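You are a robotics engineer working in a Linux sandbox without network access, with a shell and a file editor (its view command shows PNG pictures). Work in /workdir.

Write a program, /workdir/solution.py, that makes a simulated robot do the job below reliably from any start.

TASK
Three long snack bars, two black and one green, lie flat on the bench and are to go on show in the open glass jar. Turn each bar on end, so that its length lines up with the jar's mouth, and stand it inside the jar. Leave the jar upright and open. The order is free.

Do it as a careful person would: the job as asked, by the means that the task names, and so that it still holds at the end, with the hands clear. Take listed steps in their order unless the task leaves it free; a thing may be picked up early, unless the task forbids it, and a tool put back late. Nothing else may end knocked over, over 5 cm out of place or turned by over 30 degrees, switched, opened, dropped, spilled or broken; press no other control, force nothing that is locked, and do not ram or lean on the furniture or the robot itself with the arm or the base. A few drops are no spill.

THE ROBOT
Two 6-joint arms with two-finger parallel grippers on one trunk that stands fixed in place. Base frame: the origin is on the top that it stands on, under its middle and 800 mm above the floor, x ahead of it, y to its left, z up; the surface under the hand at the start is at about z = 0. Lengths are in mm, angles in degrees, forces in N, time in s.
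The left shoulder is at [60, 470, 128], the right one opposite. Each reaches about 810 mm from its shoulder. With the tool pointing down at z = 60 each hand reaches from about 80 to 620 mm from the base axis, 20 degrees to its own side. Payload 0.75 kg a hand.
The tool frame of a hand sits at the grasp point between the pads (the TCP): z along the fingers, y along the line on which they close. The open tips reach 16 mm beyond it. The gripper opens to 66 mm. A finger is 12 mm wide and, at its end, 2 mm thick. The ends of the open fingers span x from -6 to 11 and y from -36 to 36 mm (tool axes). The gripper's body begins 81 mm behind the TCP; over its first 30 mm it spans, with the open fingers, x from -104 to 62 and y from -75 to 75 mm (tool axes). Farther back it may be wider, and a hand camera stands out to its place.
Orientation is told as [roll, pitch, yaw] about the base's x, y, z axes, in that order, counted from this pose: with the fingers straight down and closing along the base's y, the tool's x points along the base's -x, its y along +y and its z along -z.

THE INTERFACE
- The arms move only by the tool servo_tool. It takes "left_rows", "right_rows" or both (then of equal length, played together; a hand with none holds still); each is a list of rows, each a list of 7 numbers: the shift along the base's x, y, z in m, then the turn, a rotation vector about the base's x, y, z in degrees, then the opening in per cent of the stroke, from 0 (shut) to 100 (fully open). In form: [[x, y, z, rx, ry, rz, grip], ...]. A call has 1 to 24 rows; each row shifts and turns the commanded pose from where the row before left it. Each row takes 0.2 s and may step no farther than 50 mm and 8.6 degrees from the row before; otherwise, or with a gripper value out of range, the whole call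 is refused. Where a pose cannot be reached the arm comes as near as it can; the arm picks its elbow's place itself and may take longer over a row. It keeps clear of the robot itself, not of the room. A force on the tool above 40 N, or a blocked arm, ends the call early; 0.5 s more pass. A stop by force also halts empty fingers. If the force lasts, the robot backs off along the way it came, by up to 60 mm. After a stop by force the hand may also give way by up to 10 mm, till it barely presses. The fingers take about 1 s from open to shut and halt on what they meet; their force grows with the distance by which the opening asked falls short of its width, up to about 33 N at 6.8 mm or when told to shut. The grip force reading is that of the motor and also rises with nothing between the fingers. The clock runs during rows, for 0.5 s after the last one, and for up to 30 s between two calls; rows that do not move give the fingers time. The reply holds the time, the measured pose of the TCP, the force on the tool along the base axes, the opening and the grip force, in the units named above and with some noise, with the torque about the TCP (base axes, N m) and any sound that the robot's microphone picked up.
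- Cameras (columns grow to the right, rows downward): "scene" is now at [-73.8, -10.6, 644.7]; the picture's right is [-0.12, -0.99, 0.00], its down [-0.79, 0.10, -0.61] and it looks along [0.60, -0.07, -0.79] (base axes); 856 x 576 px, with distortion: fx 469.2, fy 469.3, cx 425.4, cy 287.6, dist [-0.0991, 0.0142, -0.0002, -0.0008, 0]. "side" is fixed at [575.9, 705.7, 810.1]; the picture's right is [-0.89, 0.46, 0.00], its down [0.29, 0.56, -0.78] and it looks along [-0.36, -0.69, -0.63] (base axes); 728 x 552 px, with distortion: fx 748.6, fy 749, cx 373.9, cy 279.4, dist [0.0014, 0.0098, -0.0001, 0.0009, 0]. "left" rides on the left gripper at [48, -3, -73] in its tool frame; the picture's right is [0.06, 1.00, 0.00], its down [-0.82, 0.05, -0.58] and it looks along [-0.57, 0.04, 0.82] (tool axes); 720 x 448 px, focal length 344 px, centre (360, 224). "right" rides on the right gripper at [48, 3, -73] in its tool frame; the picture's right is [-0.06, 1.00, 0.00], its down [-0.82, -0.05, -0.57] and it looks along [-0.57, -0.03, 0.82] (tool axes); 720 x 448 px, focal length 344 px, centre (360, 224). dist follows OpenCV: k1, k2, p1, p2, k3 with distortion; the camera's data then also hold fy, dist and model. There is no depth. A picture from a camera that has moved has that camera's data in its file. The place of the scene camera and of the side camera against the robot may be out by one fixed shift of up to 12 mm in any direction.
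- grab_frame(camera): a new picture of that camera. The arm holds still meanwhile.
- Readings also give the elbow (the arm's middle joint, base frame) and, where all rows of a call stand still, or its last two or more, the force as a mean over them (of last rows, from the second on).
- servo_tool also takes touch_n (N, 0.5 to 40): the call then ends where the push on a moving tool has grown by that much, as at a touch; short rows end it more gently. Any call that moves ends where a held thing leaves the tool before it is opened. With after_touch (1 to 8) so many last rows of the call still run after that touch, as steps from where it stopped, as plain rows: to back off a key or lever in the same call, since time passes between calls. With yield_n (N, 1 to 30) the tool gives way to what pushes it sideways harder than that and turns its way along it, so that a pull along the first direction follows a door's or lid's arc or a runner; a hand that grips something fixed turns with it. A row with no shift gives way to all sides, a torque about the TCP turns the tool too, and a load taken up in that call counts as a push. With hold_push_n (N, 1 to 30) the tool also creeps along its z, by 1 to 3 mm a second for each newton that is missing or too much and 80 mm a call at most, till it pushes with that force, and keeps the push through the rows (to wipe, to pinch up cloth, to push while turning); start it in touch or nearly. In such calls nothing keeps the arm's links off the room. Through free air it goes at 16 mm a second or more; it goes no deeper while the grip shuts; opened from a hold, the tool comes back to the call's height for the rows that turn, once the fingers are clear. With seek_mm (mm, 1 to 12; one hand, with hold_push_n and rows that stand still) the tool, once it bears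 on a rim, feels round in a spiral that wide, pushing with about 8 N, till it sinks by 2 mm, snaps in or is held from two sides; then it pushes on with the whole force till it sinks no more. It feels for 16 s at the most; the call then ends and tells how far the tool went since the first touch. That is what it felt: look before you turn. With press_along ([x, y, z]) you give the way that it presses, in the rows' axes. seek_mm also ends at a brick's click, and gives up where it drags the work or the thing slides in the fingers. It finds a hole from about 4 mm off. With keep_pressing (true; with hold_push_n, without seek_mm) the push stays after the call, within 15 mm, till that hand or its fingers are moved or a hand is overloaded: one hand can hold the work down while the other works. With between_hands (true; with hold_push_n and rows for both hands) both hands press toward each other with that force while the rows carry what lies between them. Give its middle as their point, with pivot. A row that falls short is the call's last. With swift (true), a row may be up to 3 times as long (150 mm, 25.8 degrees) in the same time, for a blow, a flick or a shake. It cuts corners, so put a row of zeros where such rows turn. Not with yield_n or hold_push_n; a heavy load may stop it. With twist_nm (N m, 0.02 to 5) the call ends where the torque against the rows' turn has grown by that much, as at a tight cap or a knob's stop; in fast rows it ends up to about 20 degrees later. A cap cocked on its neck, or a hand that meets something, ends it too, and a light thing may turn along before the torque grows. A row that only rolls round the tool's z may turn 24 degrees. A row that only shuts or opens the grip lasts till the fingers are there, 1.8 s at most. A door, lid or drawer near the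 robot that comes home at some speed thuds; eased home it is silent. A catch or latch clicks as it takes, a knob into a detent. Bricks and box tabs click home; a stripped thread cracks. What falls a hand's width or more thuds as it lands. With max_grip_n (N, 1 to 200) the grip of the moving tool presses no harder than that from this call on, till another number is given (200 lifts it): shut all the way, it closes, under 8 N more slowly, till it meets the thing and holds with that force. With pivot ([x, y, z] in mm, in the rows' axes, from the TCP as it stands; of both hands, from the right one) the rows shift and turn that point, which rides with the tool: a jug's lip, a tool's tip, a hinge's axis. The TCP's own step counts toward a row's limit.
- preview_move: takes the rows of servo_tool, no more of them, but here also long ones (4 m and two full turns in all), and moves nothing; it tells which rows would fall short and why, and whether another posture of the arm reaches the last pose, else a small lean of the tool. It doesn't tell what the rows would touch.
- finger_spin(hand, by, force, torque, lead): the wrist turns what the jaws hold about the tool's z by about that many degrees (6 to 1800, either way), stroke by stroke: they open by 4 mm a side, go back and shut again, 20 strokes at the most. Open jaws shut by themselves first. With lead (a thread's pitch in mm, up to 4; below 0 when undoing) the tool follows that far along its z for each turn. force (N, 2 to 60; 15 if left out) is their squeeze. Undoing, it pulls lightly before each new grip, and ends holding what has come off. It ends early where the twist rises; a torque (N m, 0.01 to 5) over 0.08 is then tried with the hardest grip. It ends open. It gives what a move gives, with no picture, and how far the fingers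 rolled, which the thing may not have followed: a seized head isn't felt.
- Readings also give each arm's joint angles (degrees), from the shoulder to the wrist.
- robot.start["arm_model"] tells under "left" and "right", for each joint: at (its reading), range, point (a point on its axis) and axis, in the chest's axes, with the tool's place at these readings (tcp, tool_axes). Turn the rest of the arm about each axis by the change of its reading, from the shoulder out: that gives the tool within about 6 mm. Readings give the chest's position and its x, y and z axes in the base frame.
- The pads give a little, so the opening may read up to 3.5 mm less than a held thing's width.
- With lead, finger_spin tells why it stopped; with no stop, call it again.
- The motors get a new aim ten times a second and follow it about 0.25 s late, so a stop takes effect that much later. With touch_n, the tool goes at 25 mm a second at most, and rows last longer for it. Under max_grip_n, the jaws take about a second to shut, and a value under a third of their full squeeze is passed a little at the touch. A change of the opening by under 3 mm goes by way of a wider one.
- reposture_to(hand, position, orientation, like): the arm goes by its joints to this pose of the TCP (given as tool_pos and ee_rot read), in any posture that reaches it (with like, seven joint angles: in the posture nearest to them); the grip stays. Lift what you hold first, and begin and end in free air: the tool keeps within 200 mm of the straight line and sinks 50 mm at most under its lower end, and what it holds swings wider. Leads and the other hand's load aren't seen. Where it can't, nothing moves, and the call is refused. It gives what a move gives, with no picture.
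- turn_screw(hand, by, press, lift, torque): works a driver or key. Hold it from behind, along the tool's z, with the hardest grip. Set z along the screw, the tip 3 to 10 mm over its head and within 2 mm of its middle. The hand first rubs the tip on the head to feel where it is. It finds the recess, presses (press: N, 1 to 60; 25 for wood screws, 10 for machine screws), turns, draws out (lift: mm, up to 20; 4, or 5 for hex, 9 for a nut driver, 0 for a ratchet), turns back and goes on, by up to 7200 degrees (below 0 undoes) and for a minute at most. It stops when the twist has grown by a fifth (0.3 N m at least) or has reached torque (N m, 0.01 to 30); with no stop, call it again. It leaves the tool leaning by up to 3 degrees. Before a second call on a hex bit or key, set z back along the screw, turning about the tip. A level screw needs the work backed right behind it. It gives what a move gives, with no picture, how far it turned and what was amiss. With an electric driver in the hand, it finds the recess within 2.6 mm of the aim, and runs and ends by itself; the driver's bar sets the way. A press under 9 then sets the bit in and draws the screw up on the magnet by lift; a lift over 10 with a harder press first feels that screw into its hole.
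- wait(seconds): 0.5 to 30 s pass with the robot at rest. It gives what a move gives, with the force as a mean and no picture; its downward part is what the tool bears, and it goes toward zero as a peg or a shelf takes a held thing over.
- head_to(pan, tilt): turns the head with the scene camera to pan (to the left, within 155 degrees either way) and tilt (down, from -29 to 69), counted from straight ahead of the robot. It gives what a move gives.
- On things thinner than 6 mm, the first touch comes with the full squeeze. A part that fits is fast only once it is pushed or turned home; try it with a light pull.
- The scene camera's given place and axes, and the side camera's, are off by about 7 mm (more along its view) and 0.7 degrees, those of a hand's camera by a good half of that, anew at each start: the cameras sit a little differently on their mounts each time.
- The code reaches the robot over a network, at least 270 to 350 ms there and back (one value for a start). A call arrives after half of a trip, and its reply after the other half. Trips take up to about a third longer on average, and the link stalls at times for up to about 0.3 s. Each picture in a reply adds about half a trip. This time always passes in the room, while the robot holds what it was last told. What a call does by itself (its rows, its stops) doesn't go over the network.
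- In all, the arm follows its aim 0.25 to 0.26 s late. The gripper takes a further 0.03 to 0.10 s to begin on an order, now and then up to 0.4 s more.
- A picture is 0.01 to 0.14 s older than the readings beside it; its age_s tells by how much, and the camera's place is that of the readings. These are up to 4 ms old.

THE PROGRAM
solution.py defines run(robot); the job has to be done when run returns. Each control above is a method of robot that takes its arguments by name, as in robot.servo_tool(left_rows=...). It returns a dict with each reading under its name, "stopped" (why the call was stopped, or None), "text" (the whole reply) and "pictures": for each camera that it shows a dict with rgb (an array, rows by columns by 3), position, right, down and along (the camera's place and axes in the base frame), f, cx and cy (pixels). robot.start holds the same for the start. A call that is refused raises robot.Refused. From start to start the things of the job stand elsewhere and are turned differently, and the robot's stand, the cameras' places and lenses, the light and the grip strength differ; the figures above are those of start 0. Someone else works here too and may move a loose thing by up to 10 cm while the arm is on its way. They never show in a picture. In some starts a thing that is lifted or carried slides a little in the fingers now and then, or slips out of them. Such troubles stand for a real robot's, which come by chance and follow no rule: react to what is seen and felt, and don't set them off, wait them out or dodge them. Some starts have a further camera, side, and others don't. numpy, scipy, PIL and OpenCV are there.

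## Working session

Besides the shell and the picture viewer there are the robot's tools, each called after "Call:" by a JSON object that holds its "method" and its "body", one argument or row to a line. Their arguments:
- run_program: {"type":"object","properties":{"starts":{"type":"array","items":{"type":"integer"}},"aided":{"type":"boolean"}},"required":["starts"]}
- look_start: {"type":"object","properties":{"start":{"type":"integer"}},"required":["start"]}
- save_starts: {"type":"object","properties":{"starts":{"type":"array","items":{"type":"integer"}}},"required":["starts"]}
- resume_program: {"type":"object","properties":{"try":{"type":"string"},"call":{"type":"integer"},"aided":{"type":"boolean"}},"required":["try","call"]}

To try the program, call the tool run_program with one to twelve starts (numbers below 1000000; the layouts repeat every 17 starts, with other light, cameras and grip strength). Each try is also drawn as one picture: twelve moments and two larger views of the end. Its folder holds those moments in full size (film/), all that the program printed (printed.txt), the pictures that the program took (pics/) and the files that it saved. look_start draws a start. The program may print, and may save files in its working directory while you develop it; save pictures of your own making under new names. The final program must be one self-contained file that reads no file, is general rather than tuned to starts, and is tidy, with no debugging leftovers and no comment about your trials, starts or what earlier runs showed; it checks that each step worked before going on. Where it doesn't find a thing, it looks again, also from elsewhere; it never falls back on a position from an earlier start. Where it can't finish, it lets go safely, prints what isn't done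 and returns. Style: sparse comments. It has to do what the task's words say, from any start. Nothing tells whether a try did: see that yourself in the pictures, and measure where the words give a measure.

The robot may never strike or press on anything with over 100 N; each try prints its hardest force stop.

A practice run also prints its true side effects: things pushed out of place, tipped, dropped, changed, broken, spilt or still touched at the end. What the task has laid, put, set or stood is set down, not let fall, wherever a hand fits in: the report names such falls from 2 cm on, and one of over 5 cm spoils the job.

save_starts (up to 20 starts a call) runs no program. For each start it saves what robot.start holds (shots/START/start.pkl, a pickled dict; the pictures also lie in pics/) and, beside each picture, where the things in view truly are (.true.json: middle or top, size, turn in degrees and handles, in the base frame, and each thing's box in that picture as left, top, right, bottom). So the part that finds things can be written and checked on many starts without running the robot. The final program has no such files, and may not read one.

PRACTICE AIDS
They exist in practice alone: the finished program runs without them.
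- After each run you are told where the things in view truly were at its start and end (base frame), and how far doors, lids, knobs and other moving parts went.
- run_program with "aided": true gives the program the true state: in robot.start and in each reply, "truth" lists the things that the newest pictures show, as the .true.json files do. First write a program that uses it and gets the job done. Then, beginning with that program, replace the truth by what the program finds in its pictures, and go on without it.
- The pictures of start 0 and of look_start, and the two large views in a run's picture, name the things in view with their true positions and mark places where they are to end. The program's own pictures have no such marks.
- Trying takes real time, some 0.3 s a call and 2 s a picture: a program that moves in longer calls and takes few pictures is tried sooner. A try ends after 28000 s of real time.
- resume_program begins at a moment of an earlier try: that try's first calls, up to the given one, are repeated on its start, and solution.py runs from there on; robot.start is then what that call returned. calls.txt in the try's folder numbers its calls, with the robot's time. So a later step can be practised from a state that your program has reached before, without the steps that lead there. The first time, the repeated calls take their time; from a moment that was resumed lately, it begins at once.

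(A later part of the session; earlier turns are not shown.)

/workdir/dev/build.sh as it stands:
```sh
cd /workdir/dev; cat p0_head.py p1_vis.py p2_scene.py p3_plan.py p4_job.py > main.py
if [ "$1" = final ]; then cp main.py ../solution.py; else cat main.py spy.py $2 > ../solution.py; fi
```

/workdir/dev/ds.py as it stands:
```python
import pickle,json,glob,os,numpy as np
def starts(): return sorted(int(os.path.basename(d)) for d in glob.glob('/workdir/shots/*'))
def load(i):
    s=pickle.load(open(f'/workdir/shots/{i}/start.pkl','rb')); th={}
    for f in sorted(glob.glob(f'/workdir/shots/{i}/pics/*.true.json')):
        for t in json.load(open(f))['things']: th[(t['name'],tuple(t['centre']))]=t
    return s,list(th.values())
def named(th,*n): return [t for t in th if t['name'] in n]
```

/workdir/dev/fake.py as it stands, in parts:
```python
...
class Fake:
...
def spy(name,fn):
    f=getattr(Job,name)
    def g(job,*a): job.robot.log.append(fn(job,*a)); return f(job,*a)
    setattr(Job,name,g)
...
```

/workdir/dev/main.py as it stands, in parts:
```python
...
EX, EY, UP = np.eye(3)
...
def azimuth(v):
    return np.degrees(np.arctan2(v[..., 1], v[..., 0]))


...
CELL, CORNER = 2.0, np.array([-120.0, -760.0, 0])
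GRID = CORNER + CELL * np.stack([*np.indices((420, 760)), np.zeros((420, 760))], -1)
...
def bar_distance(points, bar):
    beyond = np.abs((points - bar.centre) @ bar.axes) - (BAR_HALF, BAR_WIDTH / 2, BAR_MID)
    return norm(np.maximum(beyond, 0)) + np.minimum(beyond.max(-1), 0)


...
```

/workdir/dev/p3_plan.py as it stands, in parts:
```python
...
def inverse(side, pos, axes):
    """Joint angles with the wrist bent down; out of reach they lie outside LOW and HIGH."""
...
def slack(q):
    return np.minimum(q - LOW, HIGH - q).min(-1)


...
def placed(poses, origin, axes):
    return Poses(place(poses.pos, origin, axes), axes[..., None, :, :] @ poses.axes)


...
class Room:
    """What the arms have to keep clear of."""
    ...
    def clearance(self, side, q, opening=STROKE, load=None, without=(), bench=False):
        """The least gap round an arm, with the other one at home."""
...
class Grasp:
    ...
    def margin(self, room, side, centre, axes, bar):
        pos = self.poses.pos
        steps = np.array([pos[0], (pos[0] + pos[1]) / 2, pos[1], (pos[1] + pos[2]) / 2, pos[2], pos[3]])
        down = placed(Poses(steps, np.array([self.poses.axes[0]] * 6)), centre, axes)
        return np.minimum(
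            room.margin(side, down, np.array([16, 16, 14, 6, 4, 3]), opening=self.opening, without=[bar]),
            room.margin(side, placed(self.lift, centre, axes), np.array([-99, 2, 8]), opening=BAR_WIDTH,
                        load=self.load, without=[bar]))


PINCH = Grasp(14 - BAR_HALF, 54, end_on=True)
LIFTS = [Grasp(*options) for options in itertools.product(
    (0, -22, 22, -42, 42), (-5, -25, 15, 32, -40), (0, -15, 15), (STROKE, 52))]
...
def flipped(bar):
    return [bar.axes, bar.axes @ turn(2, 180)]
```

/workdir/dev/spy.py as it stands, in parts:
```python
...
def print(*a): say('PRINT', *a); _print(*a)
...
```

```bash
cd /workdir/dev; cat > t.py <<'E'
from fake import *
import fake
f=Fake(1); room=Room(f.H,f.jar,f.bars); bar=[b for b in f.bars if b.colour=='green'][0]; print(bar.centre,azimuth(bar.axes[:,0]))
o=[]
for g,(k,A) in itertools.product(LIFTS+[PINCH],enumerate(flipped(bar))):
    P=placed(g.poses,bar.centre,A); q=inverse('left',*P); c=room.clearance('left',q,opening=g.opening,without=[bar])
    L=placed(g.lift,bar.centre,A); c2=room.clearance('left',inverse('left',*L),opening=34,load=g.load,without=[bar])
    o.append((min((c-[16,14,4,3]).min(),slack(q).min()),g.along,g.tilt,g.opening,k,c,slack(q).min(),c2))
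for x in sorted(o,key=lambda x:-x[0])[:8]: print(x)
print([t['centre'] for t in load(1)[1] if 'green tub' in t['name']])
i,j=((bar.centre-CORNER)/CELL)[:2].astype(int); H=f.H[i-50:i+50:3,j-40:j+70:3][::-1,::-1]; B=bar_distance(GRID+10*UP,bar)[i-50:i+50:3,j-40:j+70:3][::-1,::-1]
for r,b in zip(H,B): print(''.join('##' if y<0 else '. ' if x==0 else '%-2d'%(x//10) for x,y in zip(r,b)))
E
python t.py
```

```text
[221. 282.  10.] 129.1633308707696
(np.float64(15.5253053642856), 42, -5, 52, 1, array([90., 30., 32., 19.]), np.float64(30.65495157457873), array([ 2.,  2., 36.]))
(np.float64(14.847171852951774), 42, -25, 66.0, 1, array([94., 32., 34., 26.]), np.float64(14.847171852951774), array([ 2.,  2., 36.]))
(np.float64(14.847171852951774), 42, -25, 52, 1, array([94., 35., 37., 31.]), np.float64(14.847171852951774), array([ 2.,  2., 36.]))
(np.float64(12.921400299072266), 22, -25, 52, 1, array([94., 35., 22., 16.]), np.float64(14.847171852951774), array([ 2.,  2., 36.]))
(np.float64(11.93851928860358), 42, -5, 66.0, 1, array([90., 26., 30., 17.]), np.float64(30.65495157457873), array([ 2.,  2., 36.]))
(np.float64(9.167598991394044), 22, -25, 66.0, 1, array([94., 32., 18., 12.]), np.float64(14.847171852951774), array([ 2.,  2., 36.]))
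(np.float64(5.413421229725159), 22, -25, 52, 1, array([95., 19., 13.,  9.]), np.float64(15.791441629848066), array([ 2.,  2., 36.]))
(np.float64(5.413421229725159), 42, -25, 52, 1, array([95., 19., 29., 26.]), np.float64(15.791441629848066), array([ 2.,  2., 36.]))
[[244.0, 357.0, 64.0]]
7 7 7 7 7 7 7 7 7 7 7 7 5 3 . . . . . . . . . . . . . . . . . . . . . . . 
7 7 7 7 7 7 7 7 7 7 7 7 7 5 3 . . . . . . . . . . . . . . . . . . . . . . 
7 7 7 7 7 7 7 7 7 7 7 7 7 7 6 . . . . . . . . . . . . . . . . . . . . . . 
7 7 7 7 7 7 7 7 7 7 7 7 7 7 7 6 . . . . . . . . . . . . . . . . . . . . . 
7 7 7 7 7 7 7 7 7 7 7 7 7 7 7 7 2 1 . . . . . . . . . . . . . . . . . . . 
7 7 7 7 7 7 7 7 7 7 7 7 7 7 7 7 7 2 2 . . . . . . . . . . . . . . . . . . 
7 7 7 7 7 7 7 7 7 7 7 7 7 7 7 7 7 7 3 0 . . . . . . . . . . . . . . . . . 
7 7 7 7 7 7 7 7 7 7 7 7 7 7 7 7 7 7 7 3 . . . . . . . . . . . . . . . . . 
7 7 7 7 7 7 7 7 7 7 7 7 7 7 7 7 7 7 7 . . . . . . . . . ####. . . . . . . 
7 7 7 7 7 7 7 7 7 7 7 7 7 7 7 7 7 7 7 . . . . . . . . ########. . . . . . 
7 7 7 7 7 7 7 7 7 7 7 7 7 7 7 7 7 7 7 . . . . . . . ##########. . . . . . 
7 7 7 7 7 7 7 7 7 7 7 7 7 7 7 7 7 7 7 7 . . . . . ##############. . . . . 
7 7 7 7 7 7 7 7 7 7 7 7 7 7 7 7 7 7 7 7 . . . ##################. . . . . 
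7 7 7 7 7 7 7 7 7 7 7 7 7 7 7 7 7 7 7 . . . ##################. . . . . . 
7 7 7 7 7 7 7 7 7 7 7 7 7 7 7 7 7 7 . . . ##################. . . . . . . 
7 7 7 7 7 7 7 7 7 7 7 7 7 7 7 7 . . . . ##################. . . . . . . . 
7 7 7 7 7 7 7 7 7 7 7 7 7 7 7 . . . . ##################. . . . . . . . . 
7 7 7 7 7 7 7 7 7 7 7 7 7 7 . . . ##################. . . . . . . . . . . 
7 7 7 7 7 7 7 7 7 7 7 7 7 . . . ##################. . . . . . . . . . . . 
7 7 7 7 7 7 7 7 7 7 7 7 . . . ##################. . . . . . . . . . . . . 
. 7 7 7 7 7 7 7 7 7 7 7 7 . ##################. . . . . . . . . . . . . . 
. . 7 7 7 7 7 7 7 7 7 7 7 ################. . . . . . . . . . . . . . . . 
. . . . 7 7 7 7 7 7 7 7 7 . ############. . . . . . . . . . . . . . . . . 
. . . . . . . 7 . . . . . . . ########. . . . . . . . . . . . . . . . . . 
. . . . . . . . . . . . . . . . ####. . . . . . . . . . . . . . . . . . . 
. . . . . . . . . . . . . . . . . . . . . . . . . . . . . . . . . . . . . 
. . . . . . . . . . . . . . . . . . . . . . . . . . . . . . . . . . . . . 
. . . . . . . . . . . . . . . . . . . . . . . . . . . . . . . . . . . . . 
0 . . . . . . . . . . . . . . . . . . . . . . . . . . . . . . . . . . . . 
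0 0 . . . . . . . . . . . . . . . . . . . . . . . . . . . . . . . . . . . 
0 0 0 . . . . . . . . . . . . . . . . . . . . . . . . . . . . . . . . . . 
0 0 0 0 . . . . . . . . . . . . . . . . . . . . . . . . . . . . . . . . . 
0 0 0 0 0 . . . . . . . . . . . . . . . . . . . . . . . . . . . . . . . . 
0 0 0 0 0 0 . . . . . . . . . . . . . . . . . . . . . . . . . . . . . . . 
```

```bash
cd /workdir/dev; sed -i 's/np.array(\[-99, 2, 8\])/np.array([-99, -99, 8])/' p3_plan.py; sh build.sh; python fake.py 1; cat > last.sh <<'E'
cd /workdir/runs; for d in $(ls -d * | tail -${1:-1}); do echo == $d; cut -c1-${2:-220} $d/out.txt; done
E
```

```text
1 OK 494 11 l:b S220 r:b(0,-5,66) >[ 290. -120.]@75 l:b S220 l:g(42,-25,66) >[290. 200.]@0 l:g S220
```

Call:
{"method": "run_program", "body": {
  "starts": [12],
  "aided": true
}}

```text
start 12: the program ran to its end; ended at 396 s after 151 calls; force stops 0; side effects: none; picture: runs/013_start12/film.png
truly, at the start (base frame, mm): sesame bar middle [187.0, -281.0, 10.0], turned -164.0 degrees; glass storage jar middle [389.0, -143.0, 82.0], turned -52.0 degrees; pea stick pack middle [291.0, 61.0, 10.0], turned 128.0 degrees; sesame bar middle [283.0, -399.0, 10.0], turned 66.0 degrees; tongs middle [326.0, 540.0, 15.0], turned 0.0 degrees; sweet scoop middle [300.0, 339.0, 21.0], turned 2.0 degrees; ink pad middle [606.0, 325.0, 438.0], turned -90.0 degrees; spray bottle middle [440.0, 700.0, 135.0], turned 0.0 degrees; purple tub lid middle [370.0, 204.0, 64.0], turned -90.0 degrees; green tub lid middle [230.0, 204.0, 64.0], turned -90.0 degrees; tub with the purple lid middle [370.0, 204.0, 33.0], turned -90.0 degrees; tub with the green lid middle [230.0, 204.0, 33.0], turned -90.0 degrees; tub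 with the white lid middle [606.0, 170.0, 463.0], turned -90.0 degrees
truly, at the end (base frame, mm): sesame bar middle [388.0, -117.0, 67.0], turned 49.0 degrees; glass storage jar middle [389.0, -143.0, 82.0], turned -52.0 degrees; pea stick pack middle [417.0, -148.0, 66.0], turned -99.0 degrees; sesame bar middle [283.0, -399.0, 10.0], turned 66.0 degrees; spray bottle trigger middle [403.0, 700.0, 225.0], turned to -0.0 degrees (shut 0.0, open 20.0); tongs middle [326.0, 540.0, 15.0], turned 0.0 degrees; sweet scoop middle [300.0, 339.0, 21.0], turned 2.0 degrees; ink pad middle [606.0, 325.0, 438.0], turned -90.0 degrees; spray bottle middle [440.0, 700.0, 135.0], turned 0.0 degrees; green tub lid middle [230.0, 204.0, 64.0], turned -90.0 degrees; purple tub lid middle [370.0, 204.0, 64.0], turned -90.0 degrees; shop scale middle [370.0, -680.0, 210.0], turned -90.0 degrees; shop scale tare button middle [226.0, -740.0, 64.0], slid to -0.0 (shut 0.0, open 2.0); tub with the green lid middle [230.0, 204.0, 33.0], turned -90.0 degrees; tub with the purple lid middle [370.0, 204.0, 33.0], turned -90.0 degrees; lid middle [550.0, -130.0, 13.0], turned -90.0 degrees
truly, parts that move: shop scale tare button slides from 0 (shut) to 2 (open) mm: -0 at the start, -0 to -0 on the way, -0 at the end; spray bottle trigger turns from 0 (shut) to 20 (open) degrees: -0 at the start, -0 to -0 on the way, -0 at the end; top drawer slides from 0 (shut) to 695 (open) mm: 0 at the start, 0 to 0 on the way, 0 at the end
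the green bar is not where it was
the right arm does not get where it should
the right arm does not get where it should
the right arm does not get where it should
the right arm does not get where it should
the right arm does not get where it should
the right arm does not get where it should
the right arm does not get where it should
the right arm does not get where it should
the right arm does not get where it should
```

```bash
cd /workdir/dev; sh last.sh | head -70
```

```text
== 013_start12
[3]   find_jar [ 382.2 -142.5   -0. ] 0.8
[3]   find_bars [(1.0, 'b', [279.0, -396.0]), (0.96, 'b', [185.0, -280.0]), (0.95, 'g', [288.0, 60.0]), (0.57, 'b', [-117.0, 334.0]), (0.57, 'b', [270.0, 376.0])]
[3] SURVEY [ 382.2 -142.5   -0. ] [('black', array([ 279.5, -396.4]), 156), ('black', array([ 185.1, -280.3]), 106), ('green', array([288.1,  60.1]), 38)] inside []
[3]   truth [('ses', [187, -281, 10], 106, 0), ('gla', [389, -143, 82], 38, 0), ('pea', [291, 61, 10], 38, 0), ('ses', [283, -399, 10], 156, 0)] 
[3] TAKE right green [288.1  60.1] 38 -48.5 54 66.0
[7]   fit_bar [11.8 25.8  0.2] [-6.2  1.4  7.3] 0.21
[7] PRINT the green bar is not where it was
[10]   find_jar [ 382.1 -142.7    0. ] 0.8
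[10]   find_bars [(1.0, 'b', [280.0, -396.0]), (0.96, 'b', [185.0, -280.0]), (0.89, 'g', [246.0, 91.0]), (0.57, 'b', [270.0, 376.0]), (0.55, 'b', [-116.0, 341.0])]
[10] SURVEY [ 382.1 -142.7    0. ] [('black', array([ 279.5, -396.4]), 156), ('black', array([ 185.1, -280.3]), 106), ('green', array([245.6,  90.6]), 39)] inside []
[10]   truth [('ses', [187, -281, 10], 106, 0), ('gla', [389, -143, 82], 38, 0), ('pea', [248, 92, 10], 39, 0), ('ses', [283, -399, 10], 156, 0)] 
[10] TAKE right green [245.6  90.6] 39 -48.5 54 66.0
[14]   fit_bar [-1.2 -4.8 -7.5] [ 0.2  2.1 -1.9] 1.03
[17]   fit_bar [0.9 0.5 3.8] [ 0.5 -3.2  0.1] 0.95
[20]   grip 0 33.2 [209.5  58.7   2.4] [-1.8, 1.0, 4.3]
[21] STAND right 0.0
[25]   fit_jar [2.  3.2 1.4] [ 1.3  0.5 -0. ] 0.56 [([-72, -2, 271], 1, 85)]
[28]   fit_jar [ 2.4  1.9 -1.7] [ 0.6  0.6 -0. ] 0.73 [([-1, 1, 253], 0, 87)]
[31]   fit_jar [ 1.  -2.9 -0.2] [ 0.1  1.1 -0. ] 0.52 [([10, 4, 166], 0, 84)]
[33]   fit_jar [ 0.3 -1.5  0.6] [ 0.2  0.1 -0. ] 0.57 [([11, 3, 123], 0, 79)]
[35]   grip 41.0 41.2 [ 409.9 -142.2  136.2] [-5.4, -4.9, -0.7]
[42]   find_jar [ 382.1 -142.4    0. ] 0.81
[42]   find_bars [(1.0, 'b', [280.0, -396.0]), (0.96, 'b', [185.0, -280.0]), (0.57, 'b', [270.0, 376.0]), (0.56, 'b', [-116.0, 341.0])]
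[42] SURVEY [ 382.1 -142.4    0. ] [('black', array([ 279.6, -396.4]), 156), ('black', array([ 185.1, -280.4]), 106)] inside ['green']
[42]   truth [('ses', [187, -281, 10], 106, 0), ('gla', [389, -143, 82], 38, 0), ('pea', [416, -148, 66], 171, 77), ('ses', [283, -399, 10], 156, 0)] [([27, -5, 66], -9, 77)]
[42] TAKE right black [ 185.1 -280.4] -74 -48.5 54 66.0
[46]   fit_bar [ 1.4 -1.4 -3. ] [ 5.   1.9 -1.8] 0.77
[49]   fit_bar [ 1.8 -0.6  2.3] [-0.5 -3.4 -0.4] 0.8
[52]   grip 0 33.2 [ 172.7 -238.3    4.5] [0.9, -1.0, 3.4]
[53] STAND right 0.0
[57]   fit_jar [ 3.5  3.  -1.1] [ 1.6 -0.9  0. ] 0.66 [([-67, 2, 267], 5, 86), ([27, -5, 66], -9, 77)]
[60]   fit_jar [0.6 1.1 0.7] [ 1.2  1.5 -0. ] 0.71 [([-18, -2, 252], 5, 89), ([27, -5, 66], -9, 77)]
[62]   fit_jar [ 0.3 -2.5 -0.8] [ 0.5  1.4 -0. ] 0.54 [([-15, 2, 188], 5, 88), ([27, -5, 66], -9, 77)]
[64]   fit_jar [ 1.3 -1.6  2.2] [ 0.1  1.1 -0. ] 0.52 [([-5, 0, 125], 5, 80), ([27, -5, 66], -9, 77)]
[66]   grip 41.0 41.1 [ 401.  -141.7  143.8] [-0.4, 0.0, 4.3]
[73]   find_jar [ 382.1 -142.3    0. ] 0.81
[73]   find_bars [(1.0, 'b', [280.0, -396.0]), (0.57, 'b', [270.0, 376.0]), (0.56, 'b', [-116.0, 341.0])]
[73] SURVEY [ 382.1 -142.3    0. ] [('black', array([ 279.6, -396.4]), 156)] inside ['green', 'black']
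[73]   truth [('ses', [388, -117, 67], 139, 99), ('gla', [389, -143, 82], 38, 0), ('pea', [417, -148, 66], 171, 77), ('ses', [283, -399, 10], 156, 0)] [([-1, 26, 67], -41, 99), ([28, -5, 66], -9, 77)]
[73] TAKE right black [ 279.6 -396.4] -24 -48.5 54 66.0
[79] PRINT the right arm does not get where it should
[82]   find_jar [ 382.  -142.3   -0. ] 0.8
[82]   find_bars [(1.0, 'b', [280.0, -396.0]), (0.57, 'b', [270.0, 376.0]), (0.56, 'b', [-116.0, 341.0])]
[82] SURVEY [ 382.  -142.3   -0. ] [('black', array([ 279.6, -396.4]), 156)] inside ['green', 'black']
[82]   truth [('ses', [388, -117, 67], 139, 99), ('gla', [389, -143, 82], 38, 0), ('pea', [417, -148, 66], 171, 77), ('ses', [283, -399, 10], 156, 0)] [([-1, 26, 67], -41, 99), ([28, -5, 66], -9, 77)]
[82] TAKE right black [ 279.6 -396.4] -24 -48.5 54 66.0
[88] PRINT the right arm does not get where it should
[91]   find_jar [ 382.1 -142.4    0. ] 0.81
[91]   find_bars [(1.0, 'b', [280.0, -396.0]), (0.57, 'b', [270.0, 376.0]), (0.56, 'b', [-116.0, 341.0])]
[91] SURVEY [ 382.1 -142.4    0. ] [('black', array([ 279.5, -396.4]), 156)] inside ['green', 'black']
[91]   truth [('ses', [388, -117, 67], 139, 99), ('gla', [389, -143, 82], 38, 0), ('pea', [417, -148, 66], 171, 77), ('ses', [283, -399, 10], 156, 0)] [([-1, 26, 67], -41, 99), ([28, -5, 66], -9, 77)]
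[91] TAKE right black [ 279.5 -396.4] -24 -48.5 54 66.0
[97] PRINT the right arm does not get where it should
[100]   find_jar [ 382.1 -142.3    0. ] 0.8
[100]   find_bars [(1.0, 'b', [280.0, -396.0]), (0.57, 'b', [-117.0, 334.0]), (0.57, 'b', [270.0, 376.0])]
[100] SURVEY [ 382.1 -142.3    0. ] [('black', array([ 279.6, -396.4]), 156)] inside ['green', 'black']
[100]   truth [('ses', [388, -117, 67], 139, 99), ('gla', [389, -143, 82], 38, 0), ('pea', [417, -148, 66], 171, 77), ('ses', [283, -399, 10], 156, 0)] [([-1, 26, 67], -41, 99), ([28, -5, 66], -9, 77)]
[100] TAKE right black [ 279.6 -396.4] -24 -48.5 54 66.0
[106] PRINT the right arm does not get where it should
[109]   find_jar [ 382.1 -142.    -0. ] 0.8
[109]   find_bars [(1.0, 'b', [280.0, -396.0]), (0.57, 'b', [270.0, 376.0]), (0.56, 'b', [-116.0, 341.0])]
[109] SURVEY [ 382.1 -142.    -0. ] [('black', array([ 279.5, -396.4]), 156)] inside ['green', 'black']
[109]   truth [('ses', [388, -117, 67], 139, 99), ('gla', [389, -143, 82], 38, 0), ('pea', [417, -148, 66], 171, 77), ('ses', [283, -399, 10], 156, 0)] [([-1, 26, 67], -41, 99), ([28, -5, 66], -9, 77)]
[109] TAKE right black [ 279.5 -396.4] -24 -48.5 54 66.0
[115] PRINT the right arm does not get where it should
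[118]   find_jar [ 382.2 -142.3    0. ] 0.81
[118]   find_bars [(1.0, 'b', [280.0, -397.0]), (0.57, 'b', [270.0, 376.0]), (0.56, 'b', [-116.0, 341.0])]
[118] SURVEY [ 382.2 -142.3    0. ] [('black', array([ 279.6, -396.6]), 156)] inside ['green', 'black']
[118]   truth [('ses', [388, -117, 67], 139, 99), ('gla', [389, -143, 82], 38, 0), ('pea', [417, -148, 66], 171, 77), ('ses', [283, -399, 10], 156, 0)] [([-1, 26, 67], -41, 99), ([28, -5, 66], -9, 77)]
```

```bash
cd /workdir/dev && wc -l p*.py spy.py fake.py && cat p0_head.py p1_vis.py
```

```text
   81 p0_head.py
  205 p1_vis.py
  136 p2_scene.py
  225 p3_plan.py
  289 p4_job.py
   73 spy.py
   48 fake.py
 1057 total
"""Stands three snack bars on end in a glass jar.

Each bar is pinched at one end with the hand leaning far back, which leaves it hanging upright once
the hand leans over the jar. A bar that can't be taken so is first laid down somewhere better.
Lengths are in mm, angles in degrees, places in the base frame unless said otherwise.
"""
import itertools
from collections import namedtuple

import cv2
import numpy as np
from scipy import ndimage, optimize
from scipy.sparse import csgraph
from scipy.spatial.transform import Rotation

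WANTED = {'black': 2, 'green': 1}
OUTLINE = {'black': 0.85, 'green': 0.6}  # how well a bar's outline fits where all of it shows
BAR_HALF, BAR_WIDTH, BAR_MID = 62.5, 34.0, 10.0
JAR_OUT, JAR_IN, JAR_TOP, JAR_FLOOR = 50.0, 46.5, 164.0, 4.0
TIP = np.array([3.5, 0, 16.0])  # the hand's frame sits here in the tool frame, between the fingertips
STROKE = 66.0
SIGN = {'left': -1.0, 'right': 1.0}
EX, EY, UP = np.eye(3)

Bar = namedtuple('Bar', 'colour centre axes')


class Trouble(Exception):
    """A step did not go as planned."""


def norm(v):
    return np.linalg.norm(v, axis=-1)


def unit(v):
    return v / np.maximum(norm(v), 1e-9)[..., None]


def turn(axis, deg):
    """Rotation matrices about axis 0, 1 or 2."""
    a = np.radians(deg)
    i, j = (axis + 1) % 3, (axis + 2) % 3
    m = np.zeros(np.shape(a) + (3, 3))
    m[..., axis, axis] = 1
    m[..., i, i] = m[..., j, j] = np.cos(a)
    m[..., j, i], m[..., i, j] = np.sin(a), -np.sin(a)
    return m


def heading(az):
    return turn(2, az)[..., 0]


def azimuth(v):
    return np.degrees(np.arctan2(v[..., 1], v[..., 0]))


def wrap(deg, period=360):
    return (deg + period / 2) % period - period / 2


def flat(p):
    return p * (1, 1, 0)


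def rotvec(m):
    return Rotation.from_matrix(m).as_rotvec(degrees=True)


def place(points, origin, axes):
    """Points of a body frame in the base frame, for one pose or many."""
    return origin[..., None, :] + points @ np.swapaxes(axes, -1, -2)


def segment_distance(points, a, b):
    d = b - a
    t = np.clip(((points - a) * d).sum(-1) / (d * d).sum(-1), 0, 1)
    return norm(points - a - t[..., None] * d)


# ---------------------------------------------------------------- pictures

class View:
    """A picture, as log brightness and colour, with its camera."""

    def __init__(self, picture, pos=None, axes=None):
        self.rgb = np.log(cv2.GaussianBlur(picture['rgb'].astype(np.float32), (0, 0), 0.7) + 8)
        self.dark = -self.rgb.mean(2)
        self.tint = {'black': self.dark, 'green': self.rgb[..., 1] - self.rgb[..., 2]}
        self.pos = np.array(picture['position'], float) if pos is None else pos
        self.axes = np.array([picture[k] for k in ('right', 'down', 'along')]) if axes is None else axes
        self.focal = np.array([picture['f'], picture.get('fy', picture['f'])])
        self.centre = np.array([picture['cx'], picture['cy']]) - 0.5
        self.dist = picture.get('dist')

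    def project(self, points):
        c = (points - self.pos) @ self.axes.T
        n = c[..., :2] / np.maximum(c[..., 2:], 1)
        if self.dist is not None:
            k1, k2, _, _, k3 = self.dist
            r2 = np.minimum((n * n).sum(-1, keepdims=True), 2.5)
            n = n * (1 + r2 * (k1 + r2 * (k2 + r2 * k3)))
        return n * self.focal + self.centre

    def hide(self, mask):
        for image in self.tint.values():
            image[mask > 0] = np.nan

    def cover(self, points, grow=0):
        """Mask of the convex hull of points."""
        mask = np.zeros(self.dark.shape, np.uint8)
        hull = cv2.convexHull(np.clip(self.project(points), -5000, 5000).round().astype(np.int32))
        cv2.fillConvexPoly(mask, hull, 1)
        cv2.polylines(mask, [hull], True, 1, 1 + 2 * grow)
        return mask > 0

    def step(self, image, points, outward, reach=(1.2, 3.0)):
        """How much higher the image is inside an outline than outside; NaN where hidden."""
        at = self.project(points)
        d = unit(self.project(points + outward) - at)
        return sum(sample(image, at - r * d) - sample(image, at + r * d) for r in reach) / len(reach)


def sample(image, uv):
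    grid = uv.astype(np.float32).reshape(-1, uv.shape[-2], 2)
    out = cv2.remap(image, grid, None, cv2.INTER_LINEAR, borderValue=(np.nan,) * 4)
    return out.reshape(uv.shape[:-1] + image.shape[2:])


def rate(step, full):
    """Mean of the steps along an outline, each counted as 1 at the most."""
    return np.nan_to_num(np.clip(step / full, -1, 1)).mean(-1)


def best_fit(score, start, span, tries=3000):
    """The parameters within start +- span that score highest, and their score."""
    start, span = np.asarray(start, float), np.asarray(span, float)
    x = np.random.default_rng(0).uniform(-1, 1, (tries, len(start)))
    x[:tries // 2] *= 0.5
    first = np.concatenate([score(start + part * span) for part in np.array_split(x, tries // 1000)])
    found = optimize.differential_evolution(
        lambda p: -score(start + p.T * span), [(-1, 1)] * len(start), strategy='randtobest1bin',
        init=x[np.argsort(-first)[:80]], maxiter=50, tol=1e-4, recombination=0.9,
        seed=0, polish=False, vectorized=True, updating='deferred')
    return start + found.x * span, -found.fun


def disc(radius):
    return cv2.getStructuringElement(cv2.MORPH_ELLIPSE, (2 * int(radius) + 1,) * 2)


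def mirrored(points):
    return np.concatenate([points, points * (1, -1, 1)])


def camera_mount(side):
    """Nominal place and axes of a hand's camera in the hand's frame."""
    s = SIGN[side]
    along = unit(np.array([-0.574, -0.0345 * s, 0.818]))
    down = unit(np.cross(along, [-0.06 * s, 0.998, 0]))
    return np.array([48, 3 * s, -73.4]) - TIP, np.array([np.cross(down, along), down, along])


def fit_mount(picture, side, opening):
    """Where the camera really sits on the hand, from the outline of the fingertips."""
    corners = np.array([[13.5, 0, -25], [5.2, 0, 0], [-5, 0, 0], [-11, 1.8, -16]]) + opening / 2 * EY
    normals = [(1, 0, 0.3), (0, -1, 0.3), (-1, -1, 0)]
    points = mirrored(np.concatenate([np.linspace(a, b, 12)[1:-1] for a, b in zip(corners, corners[1:])]))
    outward = mirrored(np.repeat(normals, 10, 0))
    view = View(picture, *camera_mount(side))
    shift, score = best_fit(lambda x: rate(view.step(view.dark, points - x[:, None], outward), 1.2),
                            np.zeros(3), [11, 10, 13], 6000)
    return view.pos + shift, score


def fit_scene_camera(view):
    """The shift and yaw that make the arms' base plates fall on their outline in the picture."""
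    corners = np.array([[-25, 412, 0], [18, 368, 0], [103, 368, 0], [162, 428, 5], [162, 490, 5]], float)
    points = mirrored(np.concatenate([np.linspace(a, b, 10)[1:-1] for a, b in zip(corners, corners[1:])]))
    outward = mirrored(np.repeat(np.cross(np.diff(corners, axis=0), UP), 8, 0)) / 50

    def score(x):
        seen = place(points - view.pos - x[:, None, :3], view.pos, turn(2, -x[:, 3]))
        return rate(view.step(view.dark, seen, outward), 1.2)
    return best_fit(score, np.zeros(4), [35, 35, 30, 2], 8000)


# ---------------------------------------------------------------- bars

def bar_sides(along):
    """Points on a lying bar's long edges and their outward directions, in its own frame."""
    half = np.interp(np.abs(along), [34, 44], [15.5, BAR_WIDTH / 2])
    return mirrored(np.stack([along, half, 0 * along], 1)), mirrored(np.tile(EY, (len(along), 1)))


def bar_ends(ends, inner):
    points = np.concatenate([np.linspace([61.3 * end, inner, 0], [61.3 * end, 16, 0], 5) for end in ends])
    return mirrored(points), mirrored(np.sign(points) * EX)


def fit_bar(view, bar, span, end_on=False, tries=3000):
    """Refines a bar seen from above, or at a low angle from behind its end.

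    span is for the shifts along and the turns about the bar's own x, y and z.
    """
    if end_on:
        # The last part lies beyond the end, where the long edges must have stopped.
        parts = [(0.45, bar_sides(np.linspace(-40, 25, 10))), (0.45, bar_sides(np.linspace(-61.5, -44, 10))),
                 (0.1, bar_ends([-1], 10)), (-0.3, bar_sides(np.linspace(-64, -72, 6)))]
    else:
        parts = [(0.7, bar_sides(np.linspace(-59, 59, 16))), (0.3, bar_ends([-1, 1], 3))]
    pivot = -BAR_HALF * EX * end_on

    def pose(x):
        axes = bar.axes @ turn(2, x[..., 5]) @ turn(1, x[..., 4]) @ turn(0, x[..., 3])
        return bar.centre + (pivot + x[..., :3]) @ bar.axes.T - axes @ pivot, axes

    def score(x):
        centre, axes = pose(x)
        return sum(weight * rate(view.step(view.tint[bar.colour], place(points, centre, axes),
                                           place(outward, 0 * centre, axes)), 0.8)
                   for weight, (points, outward) in parts)
    x, quality = best_fit(score, np.zeros(6), span, tries)
    return Bar(bar.colour, *pose(x)), quality / OUTLINE[bar.colour]


# ---------------------------------------------------------------- jar

def ring(n):
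    return heading(np.arange(n) * 360 / n)


def jar_points(jar):
    return np.concatenate([jar + JAR_OUT * ring(24) + z * UP for z in (0, JAR_TOP)])


def glass(step, full=0.03):
    """Like rate, for the faint edges of glass: strong edges belong to other things."""
    return rate(np.where(np.abs(step) < 0.25, step, 0), full)


def jar_silhouette(view, base):
    """How well the jar's silhouette fits at each of these places."""
    away = flat(base - view.pos)
    axes = turn(2, azimuth(away))
    edge = 90 + np.degrees(np.arcsin(np.clip(JAR_OUT / norm(away).mean(), 0, 0.3)))
    far, near = heading(np.linspace(-edge, edge, 14)), heading(np.linspace(edge, 360 - edge, 14))
    sides = mirrored(np.tile(heading(edge), (12, 1)))
    heights = np.r_[[JAR_TOP] * 14, [0] * 14, np.tile(np.linspace(8, JAR_TOP - 8, 12), 2)]
    outward = np.concatenate([far, near, sides])
    points = place(JAR_OUT * outward + heights[:, None] * UP, base, axes)
    return glass(view.step(view.dark, points, place(outward, 0 * base, axes), (1.2, 2.2)), 0.05)


def find_jar(view):
    """The place on the bench where the jar's silhouette fits best, and how well."""
    ys = np.arange(-480, 481, 3.0)
    rows = [np.stack([x + 0 * ys, ys, 0 * ys], 1) for x in np.arange(60, 600, 3.0)]
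    scores = np.concatenate([jar_silhouette(view, row) for row in rows])
    return best_fit(lambda x: jar_silhouette(view, x), np.concatenate(rows)[scores.argmax()], [6, 6, 0], 1000)


def fit_jar(view, mouth, axes, span):
    """The middle of the jar's mouth and its axes in a picture from above it, and how well the rim fits."""
    circle = ring(60)

    def rim(x, reach, full):
        outward = circle @ axes.T
        outer = view.step(view.dark, x[:, None] + (JAR_OUT - 0.3) * outward, outward, reach)
        inner = view.step(view.dark, x[:, None] + JAR_IN * outward, outward, reach[:1])
        return 0.7 * glass(outer, full) + 0.3 * glass(inner, full)

    def floor(x):
        leaning = turn(0, x[:, 0]) @ turn(1, x[:, 1]) @ axes
        points = place(JAR_IN * circle - (JAR_TOP - JAR_FLOOR) * UP, mouth, leaning)
        return glass(-view.step(view.dark, points, circle @ axes.T), 0.05)
    mouth, quality = best_fit(lambda x: rim(x, (1.2, 2.5), 0.03), mouth, span, 12000)
    for _ in range(2):
        lean, seen = best_fit(floor, [0, 0], [7, 7], 2000)
        if seen > 0.25:
            axes = turn(0, lean[0]) @ turn(1, lean[1]) @ axes
        mouth = best_fit(lambda x: rim(x, (1.0,), 0.05), mouth, [4, 4, 7], 2000)[0]
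    return mouth, axes, quality
```

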